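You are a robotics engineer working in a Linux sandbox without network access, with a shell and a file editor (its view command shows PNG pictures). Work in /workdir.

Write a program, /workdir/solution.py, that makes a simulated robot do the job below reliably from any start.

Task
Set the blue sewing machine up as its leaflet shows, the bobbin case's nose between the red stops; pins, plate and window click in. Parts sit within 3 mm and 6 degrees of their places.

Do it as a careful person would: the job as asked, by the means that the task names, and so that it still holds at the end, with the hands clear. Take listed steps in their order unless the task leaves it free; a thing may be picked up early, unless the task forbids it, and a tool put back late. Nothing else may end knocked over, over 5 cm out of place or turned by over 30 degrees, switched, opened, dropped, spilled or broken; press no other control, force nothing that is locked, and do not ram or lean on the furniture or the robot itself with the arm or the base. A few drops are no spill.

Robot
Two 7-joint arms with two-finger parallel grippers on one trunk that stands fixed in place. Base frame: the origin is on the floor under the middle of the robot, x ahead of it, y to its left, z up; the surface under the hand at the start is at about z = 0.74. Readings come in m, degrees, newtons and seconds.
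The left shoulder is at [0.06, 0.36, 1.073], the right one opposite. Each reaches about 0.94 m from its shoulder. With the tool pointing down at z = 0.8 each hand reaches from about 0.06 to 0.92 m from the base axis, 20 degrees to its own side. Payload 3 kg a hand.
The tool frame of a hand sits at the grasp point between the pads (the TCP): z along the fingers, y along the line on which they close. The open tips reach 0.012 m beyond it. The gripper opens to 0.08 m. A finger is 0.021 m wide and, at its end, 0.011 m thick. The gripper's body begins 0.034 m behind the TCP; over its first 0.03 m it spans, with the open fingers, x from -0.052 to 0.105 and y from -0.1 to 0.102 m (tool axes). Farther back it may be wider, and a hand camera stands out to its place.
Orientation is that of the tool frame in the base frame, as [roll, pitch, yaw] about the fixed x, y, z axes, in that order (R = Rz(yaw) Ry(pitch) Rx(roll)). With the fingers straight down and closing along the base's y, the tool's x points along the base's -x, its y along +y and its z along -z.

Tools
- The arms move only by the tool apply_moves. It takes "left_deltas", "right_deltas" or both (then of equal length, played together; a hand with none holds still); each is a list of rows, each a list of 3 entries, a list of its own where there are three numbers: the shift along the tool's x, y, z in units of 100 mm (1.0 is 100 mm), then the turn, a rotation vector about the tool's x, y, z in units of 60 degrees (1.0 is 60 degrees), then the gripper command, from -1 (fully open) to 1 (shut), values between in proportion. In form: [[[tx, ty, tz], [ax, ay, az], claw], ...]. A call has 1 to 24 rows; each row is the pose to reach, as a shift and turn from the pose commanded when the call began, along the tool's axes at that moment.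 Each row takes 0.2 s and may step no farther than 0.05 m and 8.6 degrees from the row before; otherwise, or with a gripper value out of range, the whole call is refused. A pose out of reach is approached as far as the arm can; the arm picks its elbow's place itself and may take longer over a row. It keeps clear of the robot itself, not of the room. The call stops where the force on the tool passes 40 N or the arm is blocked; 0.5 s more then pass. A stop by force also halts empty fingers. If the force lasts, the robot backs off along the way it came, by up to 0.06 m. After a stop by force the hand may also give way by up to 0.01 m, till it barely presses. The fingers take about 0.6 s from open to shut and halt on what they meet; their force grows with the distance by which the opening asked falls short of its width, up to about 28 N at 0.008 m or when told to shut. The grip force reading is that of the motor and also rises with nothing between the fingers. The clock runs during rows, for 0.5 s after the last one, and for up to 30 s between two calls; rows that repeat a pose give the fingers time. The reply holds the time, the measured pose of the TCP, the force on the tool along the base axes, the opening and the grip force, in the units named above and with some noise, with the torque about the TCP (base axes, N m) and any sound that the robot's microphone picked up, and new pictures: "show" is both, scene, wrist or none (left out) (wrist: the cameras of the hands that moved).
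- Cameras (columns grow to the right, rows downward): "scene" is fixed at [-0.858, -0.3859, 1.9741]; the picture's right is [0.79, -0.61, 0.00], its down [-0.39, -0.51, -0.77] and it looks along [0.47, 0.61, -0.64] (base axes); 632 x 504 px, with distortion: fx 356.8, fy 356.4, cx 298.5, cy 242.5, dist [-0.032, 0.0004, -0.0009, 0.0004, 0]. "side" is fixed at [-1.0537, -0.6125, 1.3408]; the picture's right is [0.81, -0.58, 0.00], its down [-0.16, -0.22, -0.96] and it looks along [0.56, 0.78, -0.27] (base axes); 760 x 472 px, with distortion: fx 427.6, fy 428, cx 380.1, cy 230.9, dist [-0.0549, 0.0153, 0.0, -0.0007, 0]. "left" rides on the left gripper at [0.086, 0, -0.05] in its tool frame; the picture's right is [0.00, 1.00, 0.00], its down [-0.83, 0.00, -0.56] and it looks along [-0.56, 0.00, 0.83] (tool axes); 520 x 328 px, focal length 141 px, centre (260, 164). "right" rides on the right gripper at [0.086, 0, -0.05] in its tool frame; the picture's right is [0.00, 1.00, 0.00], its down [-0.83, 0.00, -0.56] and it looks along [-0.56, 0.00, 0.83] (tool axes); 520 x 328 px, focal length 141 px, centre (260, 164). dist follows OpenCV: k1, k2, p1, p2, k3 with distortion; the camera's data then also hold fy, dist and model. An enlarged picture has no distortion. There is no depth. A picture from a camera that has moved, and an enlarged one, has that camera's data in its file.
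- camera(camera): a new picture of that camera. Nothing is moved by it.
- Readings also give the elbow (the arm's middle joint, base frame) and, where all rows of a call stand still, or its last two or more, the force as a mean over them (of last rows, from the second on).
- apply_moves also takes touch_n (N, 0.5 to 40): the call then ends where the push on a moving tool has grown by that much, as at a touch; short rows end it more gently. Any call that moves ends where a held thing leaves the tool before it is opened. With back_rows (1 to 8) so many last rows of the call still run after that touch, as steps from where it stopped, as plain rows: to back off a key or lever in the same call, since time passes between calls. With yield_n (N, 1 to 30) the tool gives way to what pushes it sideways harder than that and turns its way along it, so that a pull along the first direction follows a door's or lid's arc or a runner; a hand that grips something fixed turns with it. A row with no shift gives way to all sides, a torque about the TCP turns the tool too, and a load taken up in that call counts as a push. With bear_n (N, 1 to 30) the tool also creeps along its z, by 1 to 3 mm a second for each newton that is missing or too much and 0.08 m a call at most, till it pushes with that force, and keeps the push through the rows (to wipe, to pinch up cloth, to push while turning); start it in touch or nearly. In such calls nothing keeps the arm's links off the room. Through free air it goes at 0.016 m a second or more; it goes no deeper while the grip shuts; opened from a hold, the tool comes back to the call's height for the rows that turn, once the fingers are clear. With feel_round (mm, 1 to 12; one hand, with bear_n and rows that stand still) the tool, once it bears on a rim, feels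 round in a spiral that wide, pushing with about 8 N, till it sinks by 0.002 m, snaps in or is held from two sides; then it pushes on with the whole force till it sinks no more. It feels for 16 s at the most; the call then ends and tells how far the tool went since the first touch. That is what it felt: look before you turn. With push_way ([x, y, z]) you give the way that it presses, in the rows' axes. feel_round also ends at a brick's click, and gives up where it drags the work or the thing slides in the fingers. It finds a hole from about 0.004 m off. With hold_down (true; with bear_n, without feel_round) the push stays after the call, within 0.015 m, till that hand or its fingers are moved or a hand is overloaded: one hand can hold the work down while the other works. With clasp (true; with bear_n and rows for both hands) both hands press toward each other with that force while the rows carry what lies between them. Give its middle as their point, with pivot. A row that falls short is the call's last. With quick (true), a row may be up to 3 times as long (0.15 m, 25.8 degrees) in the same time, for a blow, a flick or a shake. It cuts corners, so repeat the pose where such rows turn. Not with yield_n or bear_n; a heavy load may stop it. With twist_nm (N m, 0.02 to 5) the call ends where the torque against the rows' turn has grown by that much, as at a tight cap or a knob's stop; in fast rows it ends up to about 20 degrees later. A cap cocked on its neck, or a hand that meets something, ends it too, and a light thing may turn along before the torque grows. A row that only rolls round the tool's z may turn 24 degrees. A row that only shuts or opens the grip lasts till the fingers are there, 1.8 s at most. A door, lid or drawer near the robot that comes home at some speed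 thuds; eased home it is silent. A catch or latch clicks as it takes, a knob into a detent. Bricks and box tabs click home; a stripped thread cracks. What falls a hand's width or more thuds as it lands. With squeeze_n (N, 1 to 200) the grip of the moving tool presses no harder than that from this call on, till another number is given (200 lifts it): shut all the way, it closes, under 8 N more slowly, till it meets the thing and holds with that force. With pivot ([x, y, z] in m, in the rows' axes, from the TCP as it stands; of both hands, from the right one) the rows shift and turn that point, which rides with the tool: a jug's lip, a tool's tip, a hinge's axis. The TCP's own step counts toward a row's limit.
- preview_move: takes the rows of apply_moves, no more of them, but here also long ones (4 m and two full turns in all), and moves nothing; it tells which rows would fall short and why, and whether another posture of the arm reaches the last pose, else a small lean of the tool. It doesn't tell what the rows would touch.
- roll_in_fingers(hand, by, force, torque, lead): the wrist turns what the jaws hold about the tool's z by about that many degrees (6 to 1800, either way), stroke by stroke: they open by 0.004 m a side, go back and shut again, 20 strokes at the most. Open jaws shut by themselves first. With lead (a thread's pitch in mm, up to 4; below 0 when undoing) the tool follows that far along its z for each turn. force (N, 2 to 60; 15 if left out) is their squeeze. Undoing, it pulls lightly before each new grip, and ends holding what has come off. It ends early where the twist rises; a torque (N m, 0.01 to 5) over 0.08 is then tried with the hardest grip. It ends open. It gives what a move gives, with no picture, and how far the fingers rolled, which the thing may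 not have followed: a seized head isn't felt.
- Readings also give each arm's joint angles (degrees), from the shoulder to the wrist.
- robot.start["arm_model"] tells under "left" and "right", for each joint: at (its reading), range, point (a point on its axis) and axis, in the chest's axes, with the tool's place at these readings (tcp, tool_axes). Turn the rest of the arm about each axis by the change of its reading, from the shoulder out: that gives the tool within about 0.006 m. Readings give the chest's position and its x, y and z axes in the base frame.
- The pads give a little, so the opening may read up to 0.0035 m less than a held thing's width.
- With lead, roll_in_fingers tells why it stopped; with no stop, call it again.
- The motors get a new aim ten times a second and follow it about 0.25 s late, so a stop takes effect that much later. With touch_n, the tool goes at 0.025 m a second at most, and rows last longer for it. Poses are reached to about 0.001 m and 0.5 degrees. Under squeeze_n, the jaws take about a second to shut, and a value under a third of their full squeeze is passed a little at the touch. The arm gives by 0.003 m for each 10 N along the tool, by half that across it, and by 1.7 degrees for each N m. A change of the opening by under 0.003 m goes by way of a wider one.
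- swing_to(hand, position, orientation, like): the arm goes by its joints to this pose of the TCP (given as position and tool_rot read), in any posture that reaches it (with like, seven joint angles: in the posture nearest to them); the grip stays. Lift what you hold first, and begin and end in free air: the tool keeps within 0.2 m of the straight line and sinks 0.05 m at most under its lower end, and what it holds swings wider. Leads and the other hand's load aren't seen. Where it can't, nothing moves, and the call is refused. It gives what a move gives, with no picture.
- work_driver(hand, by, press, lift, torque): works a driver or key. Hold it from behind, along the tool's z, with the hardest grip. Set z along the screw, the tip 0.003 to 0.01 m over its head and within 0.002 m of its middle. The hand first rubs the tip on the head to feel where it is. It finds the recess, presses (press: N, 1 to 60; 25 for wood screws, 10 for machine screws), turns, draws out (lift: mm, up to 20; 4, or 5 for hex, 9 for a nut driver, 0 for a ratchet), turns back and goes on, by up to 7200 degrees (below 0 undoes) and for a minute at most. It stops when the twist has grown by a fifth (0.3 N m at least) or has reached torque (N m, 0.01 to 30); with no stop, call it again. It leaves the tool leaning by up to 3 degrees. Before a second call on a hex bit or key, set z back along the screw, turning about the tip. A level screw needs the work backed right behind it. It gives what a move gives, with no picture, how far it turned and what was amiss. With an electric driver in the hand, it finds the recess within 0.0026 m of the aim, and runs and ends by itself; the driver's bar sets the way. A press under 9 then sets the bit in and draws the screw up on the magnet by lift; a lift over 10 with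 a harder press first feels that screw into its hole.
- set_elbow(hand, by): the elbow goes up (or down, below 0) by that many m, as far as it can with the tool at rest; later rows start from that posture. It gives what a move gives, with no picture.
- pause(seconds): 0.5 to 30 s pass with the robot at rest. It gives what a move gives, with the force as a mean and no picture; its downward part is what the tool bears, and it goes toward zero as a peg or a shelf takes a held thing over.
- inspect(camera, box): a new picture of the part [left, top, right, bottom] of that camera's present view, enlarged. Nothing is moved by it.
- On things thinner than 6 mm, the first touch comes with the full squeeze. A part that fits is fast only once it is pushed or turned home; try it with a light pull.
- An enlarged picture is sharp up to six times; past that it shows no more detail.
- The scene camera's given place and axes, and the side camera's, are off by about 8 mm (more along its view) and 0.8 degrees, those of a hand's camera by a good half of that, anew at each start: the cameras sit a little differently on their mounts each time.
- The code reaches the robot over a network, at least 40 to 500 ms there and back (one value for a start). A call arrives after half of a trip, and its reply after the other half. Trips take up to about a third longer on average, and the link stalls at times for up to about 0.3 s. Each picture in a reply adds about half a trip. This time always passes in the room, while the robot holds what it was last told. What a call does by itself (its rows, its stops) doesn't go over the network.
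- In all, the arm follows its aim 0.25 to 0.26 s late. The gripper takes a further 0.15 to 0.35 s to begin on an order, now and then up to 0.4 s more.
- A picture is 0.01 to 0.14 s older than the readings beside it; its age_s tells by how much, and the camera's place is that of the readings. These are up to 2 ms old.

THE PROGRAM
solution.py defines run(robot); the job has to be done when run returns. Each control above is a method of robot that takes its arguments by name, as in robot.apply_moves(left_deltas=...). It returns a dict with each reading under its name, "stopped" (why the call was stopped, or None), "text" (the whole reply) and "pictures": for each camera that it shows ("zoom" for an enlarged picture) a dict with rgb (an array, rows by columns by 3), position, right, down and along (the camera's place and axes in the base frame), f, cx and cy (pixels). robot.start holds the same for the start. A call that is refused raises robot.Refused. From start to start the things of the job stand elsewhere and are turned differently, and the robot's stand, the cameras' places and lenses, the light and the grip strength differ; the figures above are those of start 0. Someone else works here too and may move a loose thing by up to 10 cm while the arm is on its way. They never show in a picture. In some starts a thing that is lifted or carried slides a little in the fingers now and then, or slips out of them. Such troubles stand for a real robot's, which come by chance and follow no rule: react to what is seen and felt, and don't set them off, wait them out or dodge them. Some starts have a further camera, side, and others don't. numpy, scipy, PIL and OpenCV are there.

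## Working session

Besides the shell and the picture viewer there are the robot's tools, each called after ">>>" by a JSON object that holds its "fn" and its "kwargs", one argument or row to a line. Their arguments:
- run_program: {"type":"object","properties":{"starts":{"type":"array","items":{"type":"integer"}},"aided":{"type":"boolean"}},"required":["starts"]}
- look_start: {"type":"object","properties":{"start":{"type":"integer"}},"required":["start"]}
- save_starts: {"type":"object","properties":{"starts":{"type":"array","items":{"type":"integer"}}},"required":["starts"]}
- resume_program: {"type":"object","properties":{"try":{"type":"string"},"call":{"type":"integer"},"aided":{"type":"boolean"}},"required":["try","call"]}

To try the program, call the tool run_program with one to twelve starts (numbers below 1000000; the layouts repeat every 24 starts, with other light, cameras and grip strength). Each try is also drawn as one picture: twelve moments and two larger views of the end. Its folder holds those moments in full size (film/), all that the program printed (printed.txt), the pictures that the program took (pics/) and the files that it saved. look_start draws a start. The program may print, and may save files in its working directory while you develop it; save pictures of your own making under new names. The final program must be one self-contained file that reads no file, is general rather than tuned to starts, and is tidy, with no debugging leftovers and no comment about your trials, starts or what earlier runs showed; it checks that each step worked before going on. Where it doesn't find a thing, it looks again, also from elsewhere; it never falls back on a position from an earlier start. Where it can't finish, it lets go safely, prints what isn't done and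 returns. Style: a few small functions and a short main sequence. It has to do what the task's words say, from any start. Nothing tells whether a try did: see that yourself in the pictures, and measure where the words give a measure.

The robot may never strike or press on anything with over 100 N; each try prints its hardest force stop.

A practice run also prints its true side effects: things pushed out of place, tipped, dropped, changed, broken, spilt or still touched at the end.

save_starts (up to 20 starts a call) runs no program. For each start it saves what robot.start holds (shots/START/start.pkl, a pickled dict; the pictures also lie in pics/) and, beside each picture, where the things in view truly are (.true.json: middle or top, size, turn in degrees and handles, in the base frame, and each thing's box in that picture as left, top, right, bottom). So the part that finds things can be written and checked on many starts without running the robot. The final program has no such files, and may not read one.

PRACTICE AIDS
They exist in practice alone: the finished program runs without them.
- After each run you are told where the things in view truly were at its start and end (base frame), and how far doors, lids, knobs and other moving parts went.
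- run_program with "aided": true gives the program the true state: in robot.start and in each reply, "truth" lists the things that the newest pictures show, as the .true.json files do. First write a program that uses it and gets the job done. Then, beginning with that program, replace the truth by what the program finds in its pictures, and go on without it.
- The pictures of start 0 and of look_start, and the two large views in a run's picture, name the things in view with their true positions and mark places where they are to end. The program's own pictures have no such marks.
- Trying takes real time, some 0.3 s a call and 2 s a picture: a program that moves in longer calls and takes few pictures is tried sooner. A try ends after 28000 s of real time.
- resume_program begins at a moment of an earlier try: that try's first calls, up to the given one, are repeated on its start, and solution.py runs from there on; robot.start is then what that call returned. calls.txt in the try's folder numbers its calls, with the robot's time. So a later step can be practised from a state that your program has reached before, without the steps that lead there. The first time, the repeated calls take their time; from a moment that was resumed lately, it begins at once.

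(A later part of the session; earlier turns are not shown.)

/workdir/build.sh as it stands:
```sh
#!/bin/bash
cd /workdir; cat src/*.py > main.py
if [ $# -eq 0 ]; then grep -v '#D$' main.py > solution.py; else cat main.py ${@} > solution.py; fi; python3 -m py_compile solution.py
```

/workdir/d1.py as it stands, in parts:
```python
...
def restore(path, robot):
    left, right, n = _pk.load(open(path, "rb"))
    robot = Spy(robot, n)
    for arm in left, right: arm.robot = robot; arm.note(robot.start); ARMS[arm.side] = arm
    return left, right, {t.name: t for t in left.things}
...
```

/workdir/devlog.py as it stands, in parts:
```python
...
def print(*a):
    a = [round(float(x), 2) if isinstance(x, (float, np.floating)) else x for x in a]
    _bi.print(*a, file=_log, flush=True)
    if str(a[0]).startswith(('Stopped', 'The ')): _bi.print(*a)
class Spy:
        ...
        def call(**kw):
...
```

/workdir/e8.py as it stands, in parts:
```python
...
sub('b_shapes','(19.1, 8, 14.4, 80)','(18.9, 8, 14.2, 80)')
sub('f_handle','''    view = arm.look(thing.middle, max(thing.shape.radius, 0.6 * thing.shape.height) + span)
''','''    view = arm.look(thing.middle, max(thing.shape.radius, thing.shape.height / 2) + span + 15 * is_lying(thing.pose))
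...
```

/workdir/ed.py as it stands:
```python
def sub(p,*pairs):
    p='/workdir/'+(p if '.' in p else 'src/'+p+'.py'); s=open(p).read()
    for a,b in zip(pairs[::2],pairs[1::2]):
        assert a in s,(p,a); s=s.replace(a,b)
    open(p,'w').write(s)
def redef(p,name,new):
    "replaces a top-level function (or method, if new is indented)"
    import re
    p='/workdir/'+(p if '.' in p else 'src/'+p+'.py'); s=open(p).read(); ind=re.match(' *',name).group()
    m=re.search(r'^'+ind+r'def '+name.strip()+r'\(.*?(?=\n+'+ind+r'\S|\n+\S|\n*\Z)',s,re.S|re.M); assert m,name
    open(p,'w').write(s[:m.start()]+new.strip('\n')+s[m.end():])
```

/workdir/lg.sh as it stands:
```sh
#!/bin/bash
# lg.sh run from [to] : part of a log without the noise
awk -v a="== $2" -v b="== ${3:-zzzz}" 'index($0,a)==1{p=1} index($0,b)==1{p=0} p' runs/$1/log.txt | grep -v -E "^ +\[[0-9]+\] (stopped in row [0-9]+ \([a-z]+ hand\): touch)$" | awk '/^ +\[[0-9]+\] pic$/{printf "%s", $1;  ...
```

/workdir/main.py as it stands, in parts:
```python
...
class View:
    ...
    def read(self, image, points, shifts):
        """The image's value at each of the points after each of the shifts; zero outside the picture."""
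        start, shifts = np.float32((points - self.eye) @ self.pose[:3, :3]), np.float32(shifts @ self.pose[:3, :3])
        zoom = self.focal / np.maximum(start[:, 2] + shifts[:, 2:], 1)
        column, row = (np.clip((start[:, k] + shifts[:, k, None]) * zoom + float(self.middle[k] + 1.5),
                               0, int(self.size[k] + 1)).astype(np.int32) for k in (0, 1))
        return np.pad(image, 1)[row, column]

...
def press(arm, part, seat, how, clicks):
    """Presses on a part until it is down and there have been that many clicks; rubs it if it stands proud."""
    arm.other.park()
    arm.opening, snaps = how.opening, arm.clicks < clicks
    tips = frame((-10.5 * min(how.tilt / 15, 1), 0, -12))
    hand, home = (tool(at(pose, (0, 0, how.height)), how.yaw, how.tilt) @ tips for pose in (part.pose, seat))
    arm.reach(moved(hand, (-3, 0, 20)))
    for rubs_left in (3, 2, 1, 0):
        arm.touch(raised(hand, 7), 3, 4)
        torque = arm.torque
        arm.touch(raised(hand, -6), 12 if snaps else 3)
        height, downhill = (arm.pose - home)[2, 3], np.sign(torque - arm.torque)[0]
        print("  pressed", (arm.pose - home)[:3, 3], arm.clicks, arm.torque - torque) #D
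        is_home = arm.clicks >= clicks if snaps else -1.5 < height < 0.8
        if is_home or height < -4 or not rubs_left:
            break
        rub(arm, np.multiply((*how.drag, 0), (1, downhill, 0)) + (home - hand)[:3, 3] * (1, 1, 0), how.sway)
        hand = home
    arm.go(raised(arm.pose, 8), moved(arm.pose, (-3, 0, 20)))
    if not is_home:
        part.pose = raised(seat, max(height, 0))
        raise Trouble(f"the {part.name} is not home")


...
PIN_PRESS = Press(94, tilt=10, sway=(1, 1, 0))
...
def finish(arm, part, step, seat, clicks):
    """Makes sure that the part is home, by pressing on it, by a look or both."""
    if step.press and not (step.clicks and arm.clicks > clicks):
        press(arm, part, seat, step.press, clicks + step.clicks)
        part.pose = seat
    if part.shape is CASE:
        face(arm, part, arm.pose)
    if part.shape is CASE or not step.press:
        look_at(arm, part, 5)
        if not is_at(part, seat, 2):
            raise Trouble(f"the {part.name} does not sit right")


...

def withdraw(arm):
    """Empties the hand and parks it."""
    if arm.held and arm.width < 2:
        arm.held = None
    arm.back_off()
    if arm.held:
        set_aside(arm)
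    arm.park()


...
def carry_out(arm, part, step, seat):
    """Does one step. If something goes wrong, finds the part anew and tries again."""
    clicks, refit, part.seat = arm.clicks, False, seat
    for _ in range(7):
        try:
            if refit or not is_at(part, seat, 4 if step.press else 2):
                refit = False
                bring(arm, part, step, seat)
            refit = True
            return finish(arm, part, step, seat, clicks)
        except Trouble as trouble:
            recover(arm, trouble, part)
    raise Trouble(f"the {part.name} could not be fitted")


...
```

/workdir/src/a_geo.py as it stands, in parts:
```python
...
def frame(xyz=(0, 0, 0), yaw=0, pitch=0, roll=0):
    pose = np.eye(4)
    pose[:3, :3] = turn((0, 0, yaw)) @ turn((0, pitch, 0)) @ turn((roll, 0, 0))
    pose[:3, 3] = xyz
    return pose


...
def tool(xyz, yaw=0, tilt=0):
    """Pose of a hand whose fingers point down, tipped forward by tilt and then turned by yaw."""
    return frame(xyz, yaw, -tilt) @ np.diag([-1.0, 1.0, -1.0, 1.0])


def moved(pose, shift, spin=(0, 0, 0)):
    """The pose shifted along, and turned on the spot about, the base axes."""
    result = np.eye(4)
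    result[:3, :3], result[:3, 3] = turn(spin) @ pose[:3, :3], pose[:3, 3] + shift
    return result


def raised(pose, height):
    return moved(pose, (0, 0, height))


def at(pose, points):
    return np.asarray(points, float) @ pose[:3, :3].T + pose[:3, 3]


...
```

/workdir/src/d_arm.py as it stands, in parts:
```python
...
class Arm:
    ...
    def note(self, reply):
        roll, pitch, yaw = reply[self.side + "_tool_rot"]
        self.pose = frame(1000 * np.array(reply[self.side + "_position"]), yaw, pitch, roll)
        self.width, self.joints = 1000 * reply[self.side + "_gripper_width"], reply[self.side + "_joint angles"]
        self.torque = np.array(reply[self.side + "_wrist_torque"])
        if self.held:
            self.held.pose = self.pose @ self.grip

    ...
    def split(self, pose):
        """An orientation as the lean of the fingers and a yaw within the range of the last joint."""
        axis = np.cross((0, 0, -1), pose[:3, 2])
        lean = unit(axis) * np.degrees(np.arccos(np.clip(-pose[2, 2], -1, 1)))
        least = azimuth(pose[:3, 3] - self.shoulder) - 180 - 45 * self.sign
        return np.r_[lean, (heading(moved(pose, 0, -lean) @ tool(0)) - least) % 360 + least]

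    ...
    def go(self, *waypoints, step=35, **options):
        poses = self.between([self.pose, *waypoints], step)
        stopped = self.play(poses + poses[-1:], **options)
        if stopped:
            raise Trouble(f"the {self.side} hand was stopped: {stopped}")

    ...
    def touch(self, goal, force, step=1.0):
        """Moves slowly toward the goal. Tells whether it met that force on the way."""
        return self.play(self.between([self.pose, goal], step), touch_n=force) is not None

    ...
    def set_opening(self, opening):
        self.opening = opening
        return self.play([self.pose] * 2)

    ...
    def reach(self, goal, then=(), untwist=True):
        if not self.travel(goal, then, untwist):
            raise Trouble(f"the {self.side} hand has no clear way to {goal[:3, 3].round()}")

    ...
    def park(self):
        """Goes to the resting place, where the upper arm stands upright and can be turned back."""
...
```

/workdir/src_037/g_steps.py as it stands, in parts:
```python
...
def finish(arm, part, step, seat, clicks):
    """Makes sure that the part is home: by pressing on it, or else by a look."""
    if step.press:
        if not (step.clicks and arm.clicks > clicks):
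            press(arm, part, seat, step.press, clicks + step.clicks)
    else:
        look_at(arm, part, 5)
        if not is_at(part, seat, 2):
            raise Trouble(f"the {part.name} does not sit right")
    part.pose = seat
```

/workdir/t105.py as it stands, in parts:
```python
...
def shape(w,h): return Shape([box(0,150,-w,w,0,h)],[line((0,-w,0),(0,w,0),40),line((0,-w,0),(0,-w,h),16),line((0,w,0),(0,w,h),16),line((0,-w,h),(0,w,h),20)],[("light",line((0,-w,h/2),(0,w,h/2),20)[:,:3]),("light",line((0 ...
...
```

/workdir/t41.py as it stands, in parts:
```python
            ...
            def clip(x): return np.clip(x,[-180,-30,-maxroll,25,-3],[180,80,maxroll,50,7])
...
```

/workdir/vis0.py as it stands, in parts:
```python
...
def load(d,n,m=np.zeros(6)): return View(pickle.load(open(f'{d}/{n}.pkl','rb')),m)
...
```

View /workdir/v/a.png

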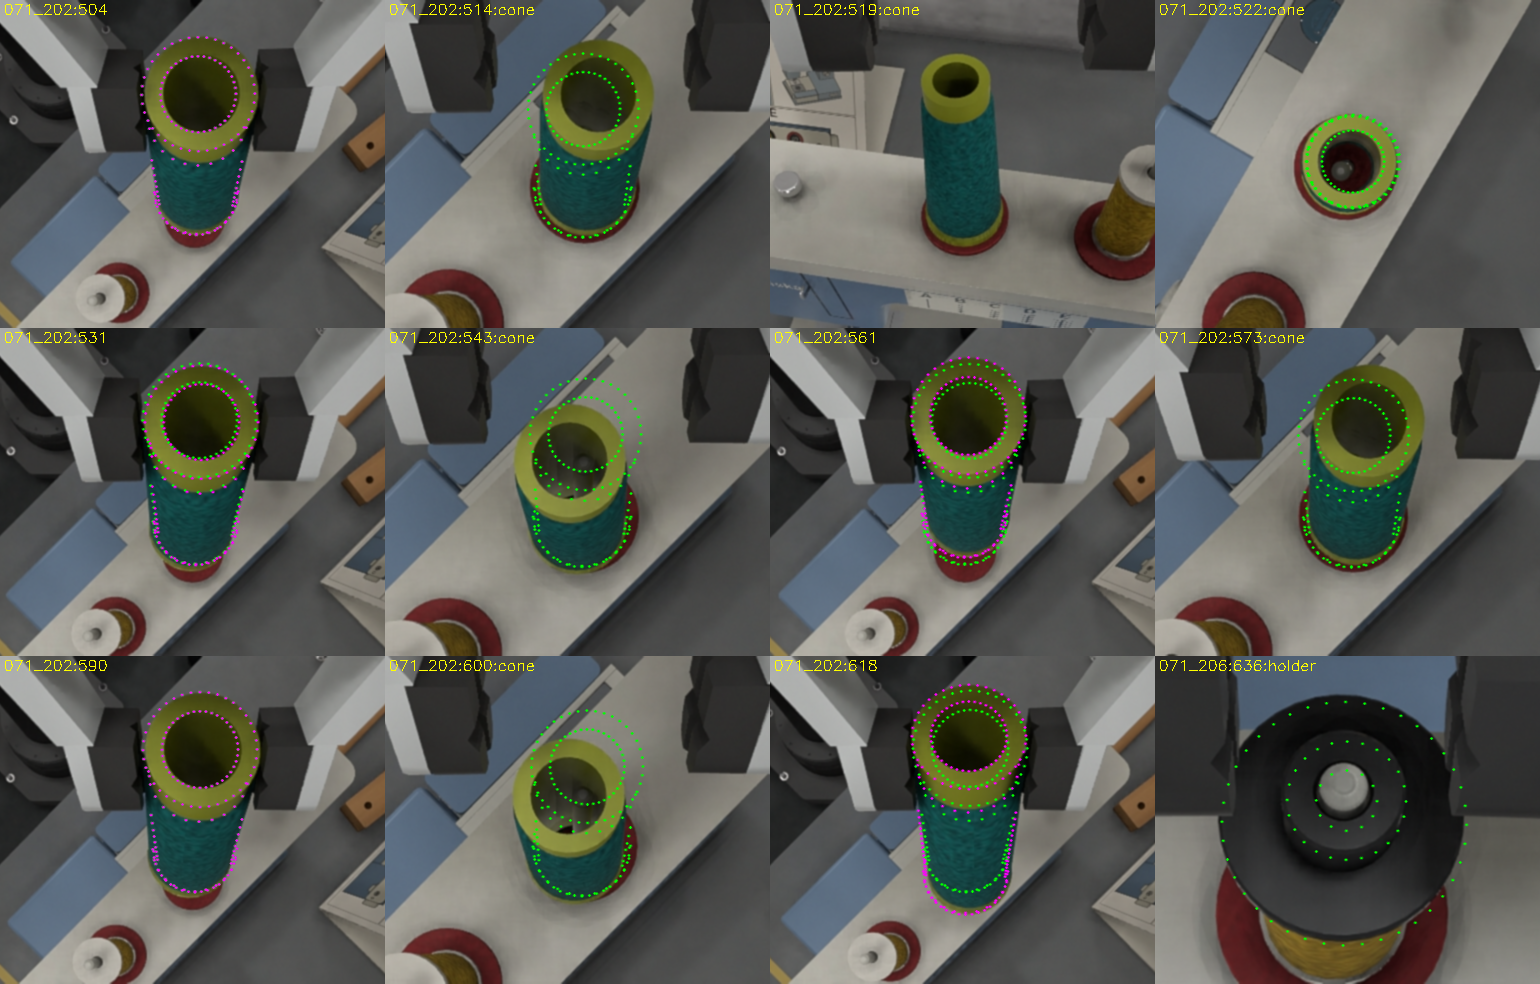

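```bash
cd /workdir; ./sm.sh 071_start202 | sed -n 9,14p | cut -c1-300;  ./sm.sh 071_start197 | sed -n 9,14p | cut -c1-300; python3 - <<'P'
import pickle,cv2,numpy as np
ims=[]
for r,n in (('202',519),('202',549),('202',605),('202',635)):
    p=pickle.load(open(f'/workdir/runs/071_start{r}/p{n:04d}.pkl','rb'))
    im=p['rgb'][::-1,::-1,::-1]; h,w=im.shape[:2]
    im=im[:,int(w*.25):int(w*.85)]
    ims.append(cv2.resize(np.clip(im*1.4,0,255).astype(np.uint8),(440,int(440*h/im.shape[1])),interpolation=cv2.INTER_CUBIC))
cv2.imwrite('/workdir/v/a.png',np.hstack(ims))
P
```

```text
push      278 
right pin 278 m(-0.9,1,0;-0;0.8) h(0.3>0.3;0,0,0) h(0.7>0.7;0,0,0) L(0.8,-0.2,17.3) L(1.4,-0.8,2.8) SNAP P(0.5) 
left pin  321 m(-0.9,0.9,0;-0;0.81) h(0.6>0.6;0,0,0) h(0.7>0.7;0,0,0) L(0.1,0.8,16.9) SNAP L(1.2,0.2,1.2) 
left felt 361 m(0.3,-0,0;0;0.92) h(0.3>0.8;-0.5,-0.6,1.4) PUT m(-0.6,-1.3,0;0;0.98) h(0.3>0.8;-0.2,0.1,1.4) L(0.8,-0.7,32.8) L(-0,0.7,33.5) m(-0.2,0.9,0;-0;0.86) 
ight felt 406 m(0.1,-0.7,0;0;0.92) h(0.3>0.7;-0.3,-1,1.6) PUT m(1.4,1.1,0;-0;0.98) h(0.8>0.8;0,0,0) L(-0.1,0.4,33.7) m(-0.6,0.3,0;-0;0.92) 
spool     449 m(0.2,3.3,0;0;0.99) h(0.9>0.9;0,0,0) L(0.1,-0.1,0.6) m(0.3,0.2,0;-0;0.86) 
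push      289 
right pin 289 m(-0.8,-1.2,0;0;0.85) h(0.1>0.1;0,0,0) h(0.7>0.7;0,0,0) L(1,-0.2,14.7) SNAP L(0.5,-0.5,0.6) 
left pin  326 m(-0.6,-1,0;0;0.86) h(0.6>0.6;0,0,0) h(0.7>0.7;0,0,0) L(-0.2,-1.3,17.3) SNAP L(0.9,-0.4,0.3) 
left felt 366 m(-0.1,0,0;-0;0.91) h(0.6>0.9;-0.1,0.7,0.2) PUT m(-0,-1.6,0;-0;0.99) h(0.6>0.8;-0.1,0.7,0.2) L(0.9,1.3,74.7) L(-0.8,-0.3,28.2) m(-0.1,0.7,0;0;0.88) 
ight felt 412 m(0,-0.3,0;0;0.92) h(0.7>0.7;0,0,0) L(-0.9,-1.2,34.4) L(0.4,0.2,34.7) m(-0.1,0,0;0;0.91) 
spool     437 m(0.1,0.5,0;-0;0.99) h(0.8>0.8;0,0,0) L(-1.3,0.2,0.2) L(-0.2,0.2,0.1) m(-0.4,0.2,0;0;0.88) 
```

View /workdir/v/a.png

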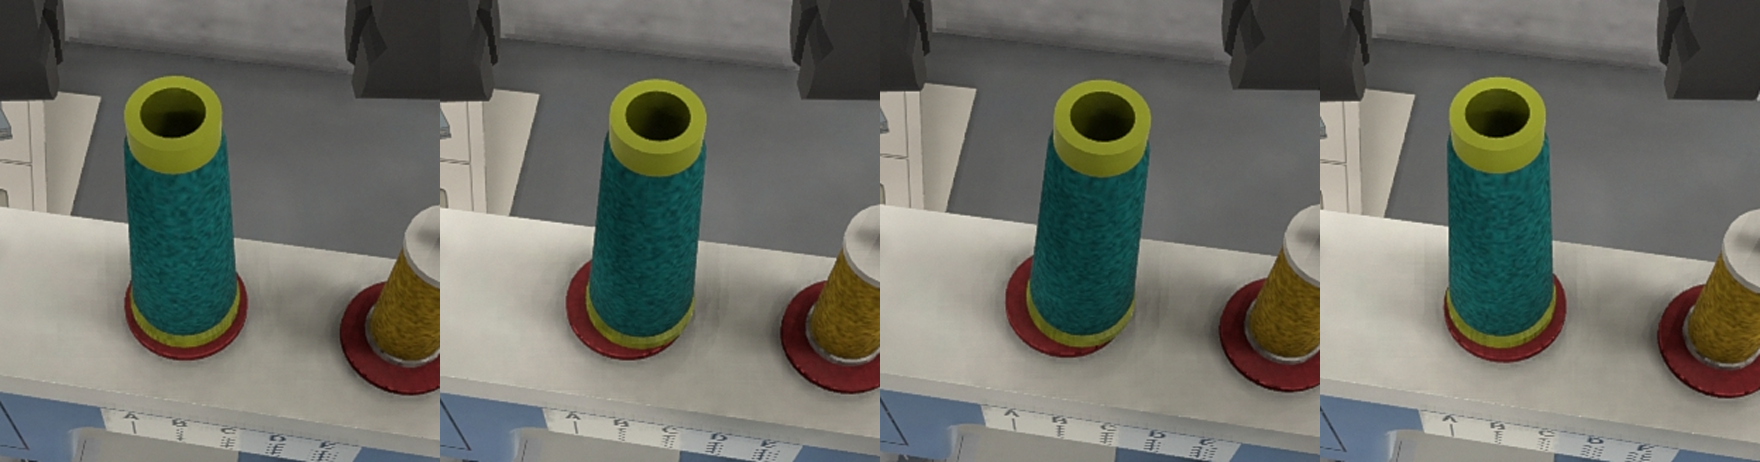

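```bash
cd /workdir; python3 - <<'P'
import re,glob
import numpy as np
rows=[]
for d in sorted(glob.glob('/workdir/runs/0[5-7]*')):
    try: t=open(d+'/log.txt').read()
    except: continue
    parts={p.split(':')[0]:p for p in re.split(r'^== ',t,flags=re.M)[1:]}
    if 'left pin' not in parts or 'cone' not in parts: continue
    L=[l for l in parts['left pin'].split('\n') if l.startswith(('  lowered','  pressed'))]
    if not L: continue
    n=[float(x) for x in re.findall(r'-?\d+\.?\d*',L[-1])]
    c=parts['cone'].split('\n'); ms=[]
    for i,l in enumerate(c):
        if l.startswith('  measure cone') and any(x.startswith('  lowered') for x in c[max(0,i-3):i]):
            m=[float(x) for x in re.findall(r'-?\d+\.?\d*',l)]; ms.append((round(np.hypot(m[0],m[1]),1),m[-1]))
    rows.append((L[-1][2],n[2],d[-12:],ms))
for r in sorted(rows): print(r[0],r[1],r[2],*[m[0] for m in r[3]],end=' | ')
P
```

```text
l -0.2 066_start184 0.9 | l -0.14 066_start187 0.6 | l -0.03 070_start213 1.1 | l 0.02 068_start210 0.7 | l 0.04 055_start117 1.2 | l 0.18 066_start183 1.5 | l 0.21 066_start181 1.2 | l 0.26 071_start197 2.2 2.3 2.2 1.6 | l 0.27 063_start162 0.6 | l 0.31 071_start216 0.3 | l 0.45 066_start182 1.5 | l 0.45 068_start208 0.2 | l 0.49 071_start195 0.9 | l 0.51 060_start150 1.1 | l 0.53 068_start204 0.1 | l 0.58 066_start191 2.2 0.3 | l 0.64 065_start177 0.6 | l 0.7 063_start148 1.2 | l 0.78 066_start188 1.0 | l 0.83 071_start222 1.7 | l 0.85 060_start146 0.5 | l 0.99 068_start209 0.6 | l 0.99 071_start206 1.3 | l 1.03 060_start145 0.9 | l 1.12 070_start228 1.2 | l 1.23 071_start202 4.7 6.9 4.8 7.6 5.0 1.2 | l 1.25 065_start175 1.1 | l 1.31 071_start229 0.7 | l 1.62 070_start217 0.8 | l 1.67 060_start158 1.1 | l 2.74 065_start173 0.6 | p -0.23 070_start233 1.6 | p -0.13 070_start215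 1.0 | p -0.03 066_start179 1.1 | p 0.17 068_start196 0.8 | p 0.17 s/057_start7 | p 0.27 /054_start86 0.4 | p 0.27 058_start113 0.2 | p 0.27 065_start168 0.6 | p 0.27 065_start171 0.7 | p 0.27 066_start178 1.0 | p 0.27 070_start198 0.6 | p 0.37 /053_start49 2.1 0.4 | p 0.37 070_start200 0.2 | p 0.37 071_start194 0.8 | p 0.47 065_start176 1.6 | 
```

```bash
cd /workdir; cat > e9.py <<'P'
def run(robot):
    left, right, T = restore("/workdir/runs/071_start202/ck_leftfelt.pkl", robot)
    arm = right
    for name in ("left pin", "right pin"):
        part = T[name]; seat = part.seat; how = PIN_PRESS
        arm.opening = 0
        tips = frame((-10.5 * min(how.tilt / 15, 1), 0, -12))
        hand = tool(at(seat, (0, 0, how.height)), how.yaw, how.tilt) @ tips
        arm.reach(moved(hand, (-3, 0, 20)))
        for f in (2, 6, 2, 15, 2, 25, 2):
            arm.touch(raised(hand, 5), 3, 4)
            arm.touch(raised(hand, -9), f)
            r = arm.call("pause", seconds=0.5); arm.note(r)
            _bi.print(name, f, (arm.pose - hand)[:3, 3].round(2), r["right_force"], arm.clicks, [t['middle'] if 'middle' in t else t for t in r.get('truth', []) if 'spool pin' in str(t.get('name'))])
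            arm.go(raised(arm.pose, 8))
        arm.go(raised(arm.pose, 20))
P
./build.sh devlog.py d1.py e9.py; grep -n "^ *361\b" runs/071_start202/calls.txt | head -2
```

```text
361:361 610.2 s apply_moves
```

>>> {"fn": "resume_program", "kwargs": {
  "try": "071_start202",
  "call": 361,
  "aided": true
}}

```text
start 202: the program ran to its end; ended at 724 s after 63 calls; force stops 0; side effects: none; picture: runs/072_start202/film.png
truly, at the start (base frame, m): rotary hook middle [0.63, 0.395, 0.746], turned 60.0 degrees; bobbin case middle [0.612, 0.065, 0.746], turned 84.0 degrees; wound bobbin middle [0.627, 0.118, 0.746], turned 71.0 degrees; bare bobbin middle [0.642, 0.248, 0.746], turned -30.0 degrees; flat-bed attachment middle [0.804, 0.403, 0.766], turned 87.0 degrees; spool felt middle [0.728, 0.26, 0.755], turned -90.0 degrees; spool felt middle [0.728, 0.19, 0.755], turned -90.0 degrees; sewing cone middle [0.646, 0.466, 0.788], turned -165.0 degrees; thread spool middle [0.567, 0.141, 0.768], turned -77.0 degrees; spool holder middle [0.55, 0.349, 0.746], turned -154.0 degrees; hook plate middle [0.727, 0.395, 0.755], turned -90.0 degrees; bobbin window middle [0.727, 0.315, 0.758], turned -90.0 degrees; spool pin middle [0.842, 0.187, 0.793], turned -97.0 degrees; spool pin middle [0.835, 0.132, 0.793], turned -97.0 degrees; blue sewing machine stitch dial middle [0.715, -0.262, 0.875], turned to 0.0 degrees (shut 0.0, open 240.0); blue sewing machine middle [0.708, -0.15, 0.869], turned -90.0 degrees
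truly, at the end (base frame, m): rotary hook middle [0.69, -0.045, 0.793], turned 30.0 degrees; bobbin case middle [0.697, -0.045, 0.797], turned -89.0 degrees; wound bobbin middle [0.691, -0.045, 0.804], turned -108.0 degrees; bare bobbin middle [0.642, 0.248, 0.746], turned -30.0 degrees; flat-bed attachment middle [0.538, -0.075, 0.761], turned 78.0 degrees; spool felt middle [0.728, 0.26, 0.755], turned -90.0 degrees; spool felt middle [0.729, 0.19, 0.755], turned -90.0 degrees; sewing cone middle [0.646, 0.466, 0.788], turned -165.0 degrees; thread spool middle [0.567, 0.143, 0.768], turned -77.0 degrees; spool holder middle [0.55, 0.349, 0.746], turned -154.0 degrees; hook plate middle [0.727, 0.395, 0.755], turned -90.0 degrees; bobbin window middle [0.676, -0.048, 0.808], turned -86.0 degrees; spool pin middle [0.76, -0.21, 1.009], turned 119.0 degrees; spool pin middle [0.829, 0.125, 0.793], turned -77.0 degrees; blue sewing machine handwheel middle [0.758, -0.324, 0.925], turned to 0.0 degrees (shut 0.0, open 360.0); blue sewing machine stitch dial middle [0.715, -0.262, 0.875], turned to 0.0 degrees (shut 0.0, open 240.0)
truly, parts that move: blue sewing machine stitch dial turns from 0 (shut) to 240 (open) degrees: 0 at the start, 0 to 0 on the way, 0 at the end; blue sewing machine handwheel turns from 0 (shut) to 360 (open) degrees: 0 at the start, 0 to 0 on the way, 0 at the end
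_top_z': [0.962, 1.056]}, {'name': 'spool pin', 'centre': [0.829, 0.125, 0.793], 'size': [0.009, 0.009, 0.094], 'yaw': -77.0, 'tilt': 9, 'foot_top_z': [0.746, 0.84]}]
right pin 2 [ 0.14 -0.25  0.77] [0.0, -0.4, 0.6] 2 [{'name': 'spool pin', 'centre': [0.76, -0.21, 1.009], 'size': [0.009, 0.009, 0.094], 'yaw': 119.0, 'tilt': 0, 'foot_top_z': [0.962, 1.056]}, {'name': 'spool pin', 'centre': [0.829, 0.125, 0.793], 'size': [0.009, 0.009, 0.094], 'yaw': -77.0, 'tilt': 9, 'foot_top_z': [0.746, 0.84]}]
right pin 6 [-0.76 -1.25  0.57] [0.4, 0.3, -0.1] 2 [{'name': 'spool pin', 'centre': [0.76, -0.21, 1.009], 'size': [0.009, 0.009, 0.094], 'yaw': 119.0, 'tilt': 1, 'foot_top_z': [0.962, 1.056]}, {'name': 'spool pin', 'centre': [0.829, 0.125, 0.793], 'size': [0.009, 0.009, 0.094], 'yaw': -77.0, 'tilt': 9, 'foot_top_z': [0.746, 0.84]}]
right pin 2 [0.54 1.55 0.97] [-0.2, -0.3, -0.4] 2 [{'name': 'spool pin', 'centre': [0.76, -0.21, 1.009], 'size': [0.009, 0.009, 0.094], 'yaw': 119.0, 'tilt': 1, 'foot_top_z': [0.962, 1.056]}, {'name': 'spool pin', 'centre': [0.829, 0.125, 0.793], 'size': [0.009, 0.009, 0.094], 'yaw': -77.0, 'tilt': 9, 'foot_top_z': [0.746, 0.84]}]
right pin 15 [0.84 0.85 0.57] [0.1, -0.5, 2.3] 2 [{'name': 'spool pin', 'centre': [0.76, -0.21, 1.009], 'size': [0.009, 0.009, 0.094], 'yaw': 119.0, 'tilt': 1, 'foot_top_z': [0.962, 1.056]}, {'name': 'spool pin', 'centre': [0.829, 0.125, 0.793], 'size': [0.009, 0.009, 0.094], 'yaw': -77.0, 'tilt': 9, 'foot_top_z': [0.746, 0.84]}]
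right pin 2 [0.44 0.05 0.67] [0.1, 0.7, 0.4] 2 [{'name': 'spool pin', 'centre': [0.76, -0.21, 1.009], 'size': [0.009, 0.009, 0.094], 'yaw': 119.0, 'tilt': 0, 'foot_top_z': [0.962, 1.056]}, {'name': 'spool pin', 'centre': [0.829, 0.125, 0.793], 'size': [0.009, 0.009, 0.094], 'yaw': -77.0, 'tilt': 9, 'foot_top_z': [0.746, 0.84]}]
right pin 25 [0.64 0.65 0.17] [-0.7, 0.2, 14.8] 2 [{'name': 'spool pin', 'centre': [0.76, -0.209, 1.009], 'size': [0.009, 0.009, 0.094], 'yaw': 119.0, 'tilt': 1, 'foot_top_z': [0.962, 1.056]}, {'name': 'spool pin', 'centre': [0.829, 0.125, 0.793], 'size': [0.009, 0.009, 0.094], 'yaw': -77.0, 'tilt': 9, 'foot_top_z': [0.746, 0.84]}]
right pin 2 [ 0.54 -0.85  0.97] [-0.4, -1.2, -0.3] 2 [{'name': 'spool pin', 'centre': [0.76, -0.21, 1.009], 'size': [0.009, 0.009, 0.094], 'yaw': 119.0, 'tilt': 1, 'foot_top_z': [0.962, 1.056]}, {'name': 'spool pin', 'centre': [0.829, 0.125, 0.793], 'size': [0.009, 0.009, 0.094], 'yaw': -77.0, 'tilt': 9, 'foot_top_z': [0.746, 0.84]}]
```

```bash
cd /workdir; W=170 ./lg.sh 071_start195 "plate" "window"; python3 ov.py 071_222:151:case 071_222:152:case 071_222:153:case 2>&1 | tail -1; ls runs/071_start222 | sed -n 30,60p | tr '\n' ' '
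```

```text
== plate: call 143, clock 248, cpu 37
  left way (0, 27, (0, 28, 0)) 7.1 (0, 27, (0, 28, 0)) 12
[147]  measure plate [-1.3   0.46  0.  ] 0.3 0.98
Trying again: the fingers met something above the plate.
[155]spot plate 0.96[ 20. 540.   8.] 0.48[  9. 538.   8.]
[158]  measure plate [-1.81 -0.89  7.  ] -0.8 0.91
  left way (0, 27, (0, 28, 0)) 6.2 (0, 27, (0, 28, 0)) 12
[161]  measure plate [0.14 0.16 0.  ] -0.0 0.98
Trying again: the fingers met something above the plate.
[169]spot plate 0.94[ 20. 540.   8.] 0.48[  8. 540.   8.] 0.41[ 20. 530.   8.]
[172]  measure plate [-1.58 -0.19  7.  ] 1.7 0.9
[175]spot attachment 0.96[-109.  533.   26.] 0.65[-119.  534.   26.] 0.55[-110.  522.   26.]
[178]  measure attachment [-0.13  0.47  0.  ] -0.0 0.94
[181]spot cone 0.93[171. 541.  48.] 0.71[166. 541.  48.] 0.66[175. 541.  48.]
[184]  measure cone [-0.76 -0.14  0.  ] 0.0 0.95
  left way (180, 27, (0, -28, 0)) 5.7 (0, 27, (0, -28, 0)) 12
[188]  measure plate [-0.11 -0.59  0.  ] 0.2 0.96
  width 25.9
[200]  held 25.9 agree 0.62 0.62 shift 0 [0. 0. 0.] [ 0. -0.  0.]
  lowered [-0.45  0.43  5.3 ]
   [212] heard: snap / stopped in row 13 (left hand): touch
  pressed [-0.88 -1.2  -0.26] 1 [ 0.   -0.01  0.04]
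FileNotFoundError: [Errno 2] No such file or directory: 'runs/071_start222/p0151.pkl'
p0030.pkl p0033.pkl p0036.pkl p0039.pkl p0042.pkl p0045.pkl p0048.pkl p0051.pkl p0055.pkl p0059.pkl p0062.pkl p0065.pkl p0074.pkl p0092.pkl p0107.pkl p0110.pkl p0113.pkl p0122.pkl p0129.pkl p0137.pkl p0154.pkl p0157.pkl p0167.pkl p0187.pkl p0196.pkl p0219.pkl p0229.pkl p0245.pkl p0254.pkl p0261.pkl p0271.pkl 
```

```bash
cd /workdir; python3 - <<'P'
from ed import *
sub('f_handle',
'''    """Presses on a part until it is down and there have been that many clicks; rubs it if it stands proud."""
    arm.other.park()
    arm.opening, snaps = how.opening, arm.clicks < clicks
''','''    """Presses on a part until it is down or, if clicks are due, there have been that many; rubs it if it is proud."""
    arm.other.park()
    arm.opening = how.opening
''',
'12 if snaps else 3','12 if clicks else 3',
'arm.clicks >= clicks if snaps else','arm.clicks >= clicks if clicks else')
sub('g_steps',
'''    if step.press and not (step.clicks and arm.clicks > clicks):
        press(arm, part, seat, step.press, clicks + step.clicks)
''','''    if step.press:
        press(arm, part, seat, step.press, clicks)
''')
sub('h_main','''    clicks, refit, part.seat = arm.clicks, False, seat
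''','''    clicks, refit, part.seat = arm.clicks + 1 if step.clicks else 0, False, seat
''')
P
./build.sh devlog.py d1.py; python3 ov.py 071_222:137 071_222:154:case 071_222:167 071_222:196 071_206:597 071_206:623 071_229:0 2>&1 | tail -1;  python3 ov.py 071_222:137 071_222:154:case 071_222:167 071_206:597 071_206:623
```

```text
FileNotFoundError: [Errno 2] No such file or directory: 'runs/071_start229/p0000.pkl'
```

View /workdir/v/a.png

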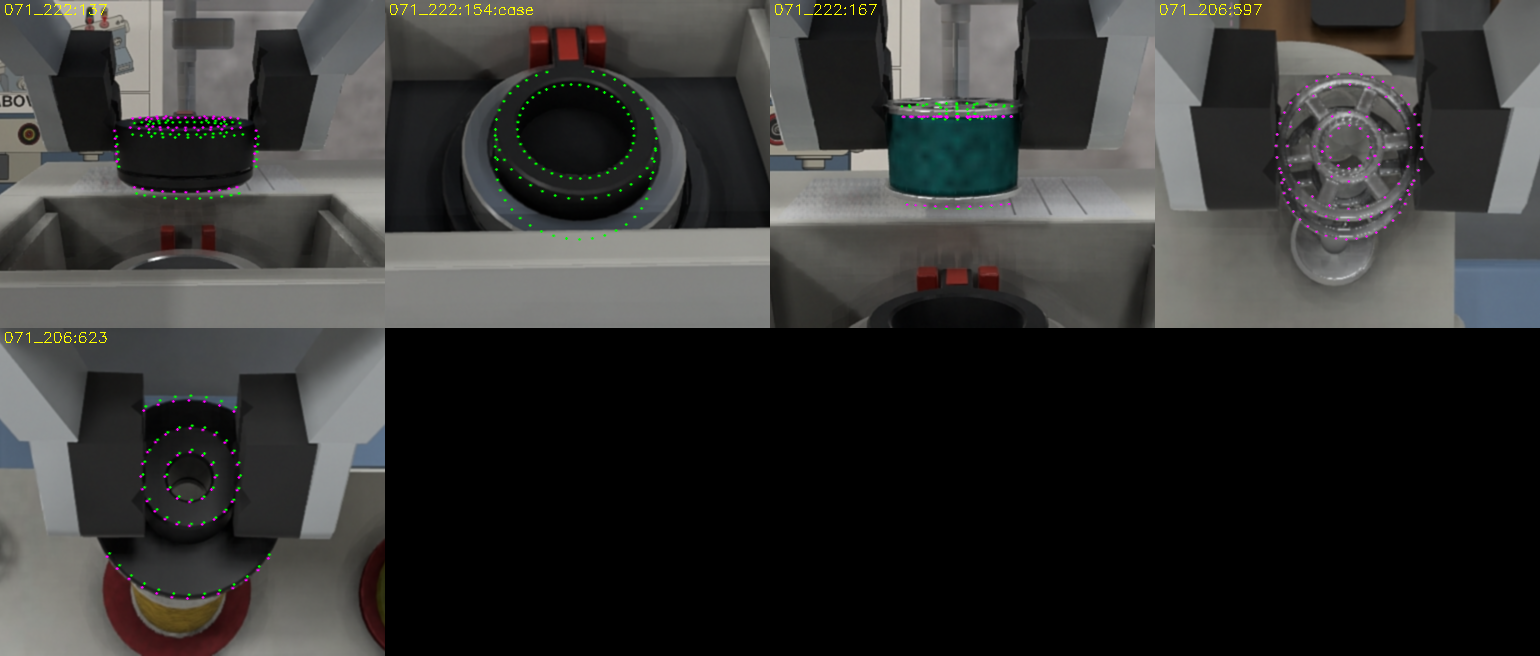

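```bash
cd /workdir; python3 - <<'P'
import cv2,numpy as np
im=cv2.imread('runs/071_start206/film.png'); print(im.shape)
a=cv2.resize(im[790:930,920:1130],None,fx=4,fy=4,interpolation=cv2.INTER_CUBIC)
b=cv2.imread('runs/071_start206/film/11_1421s.png'); print(b.shape)
h,w=b.shape[:2]
b=cv2.resize(b[int(h*.1):int(h*.35),int(w*.05):int(w*.35)],(840,560),interpolation=cv2.INTER_CUBIC)
cv2.imwrite('v/a.png',np.hstack([a,b]))
P
```

```text
(1000, 1280, 3)
(400, 640, 3)
```

View /workdir/v/a.png

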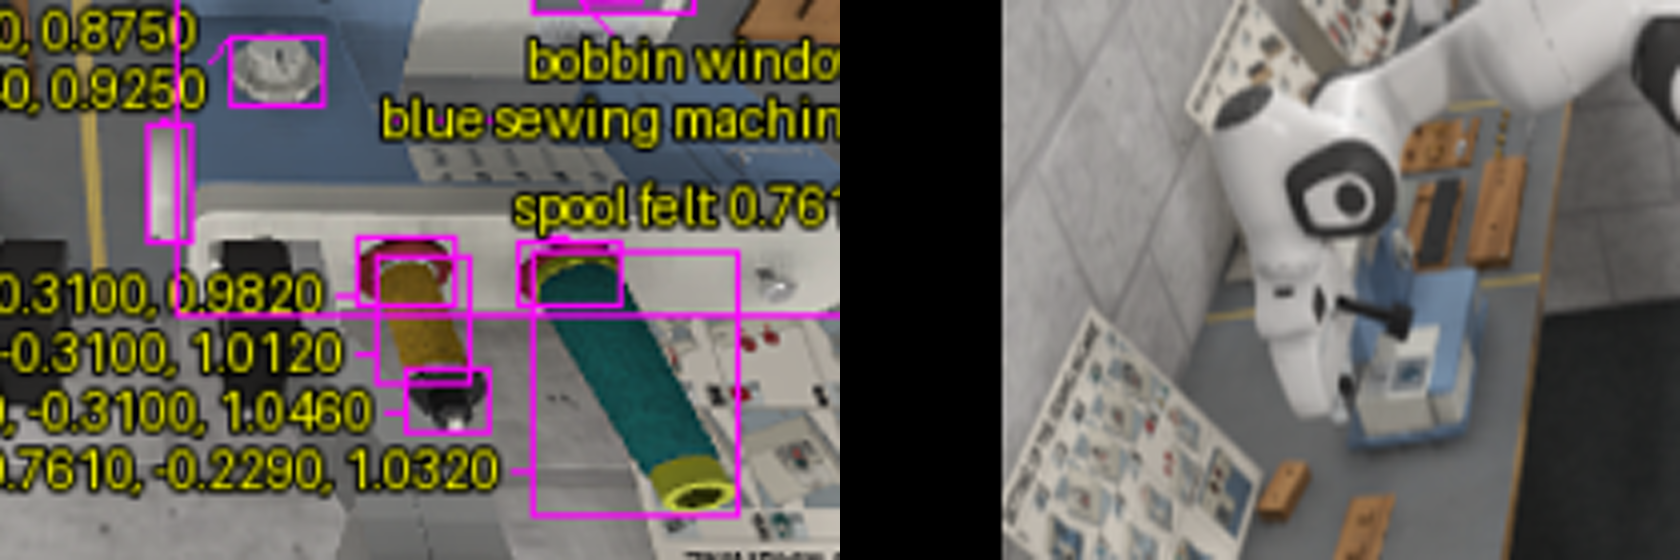

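```bash
cd /workdir; python3 - <<'P'
from ed import *
sub('h_main','''            withdraw(arm)
        except Trouble as trouble:
            print(f"The''','''            withdraw(arm)
            arm.set_opening(80)
        except Trouble as trouble:
            print(f"The''')
P
./build.sh devlog.py d1.py
```

```text
(no output)
```

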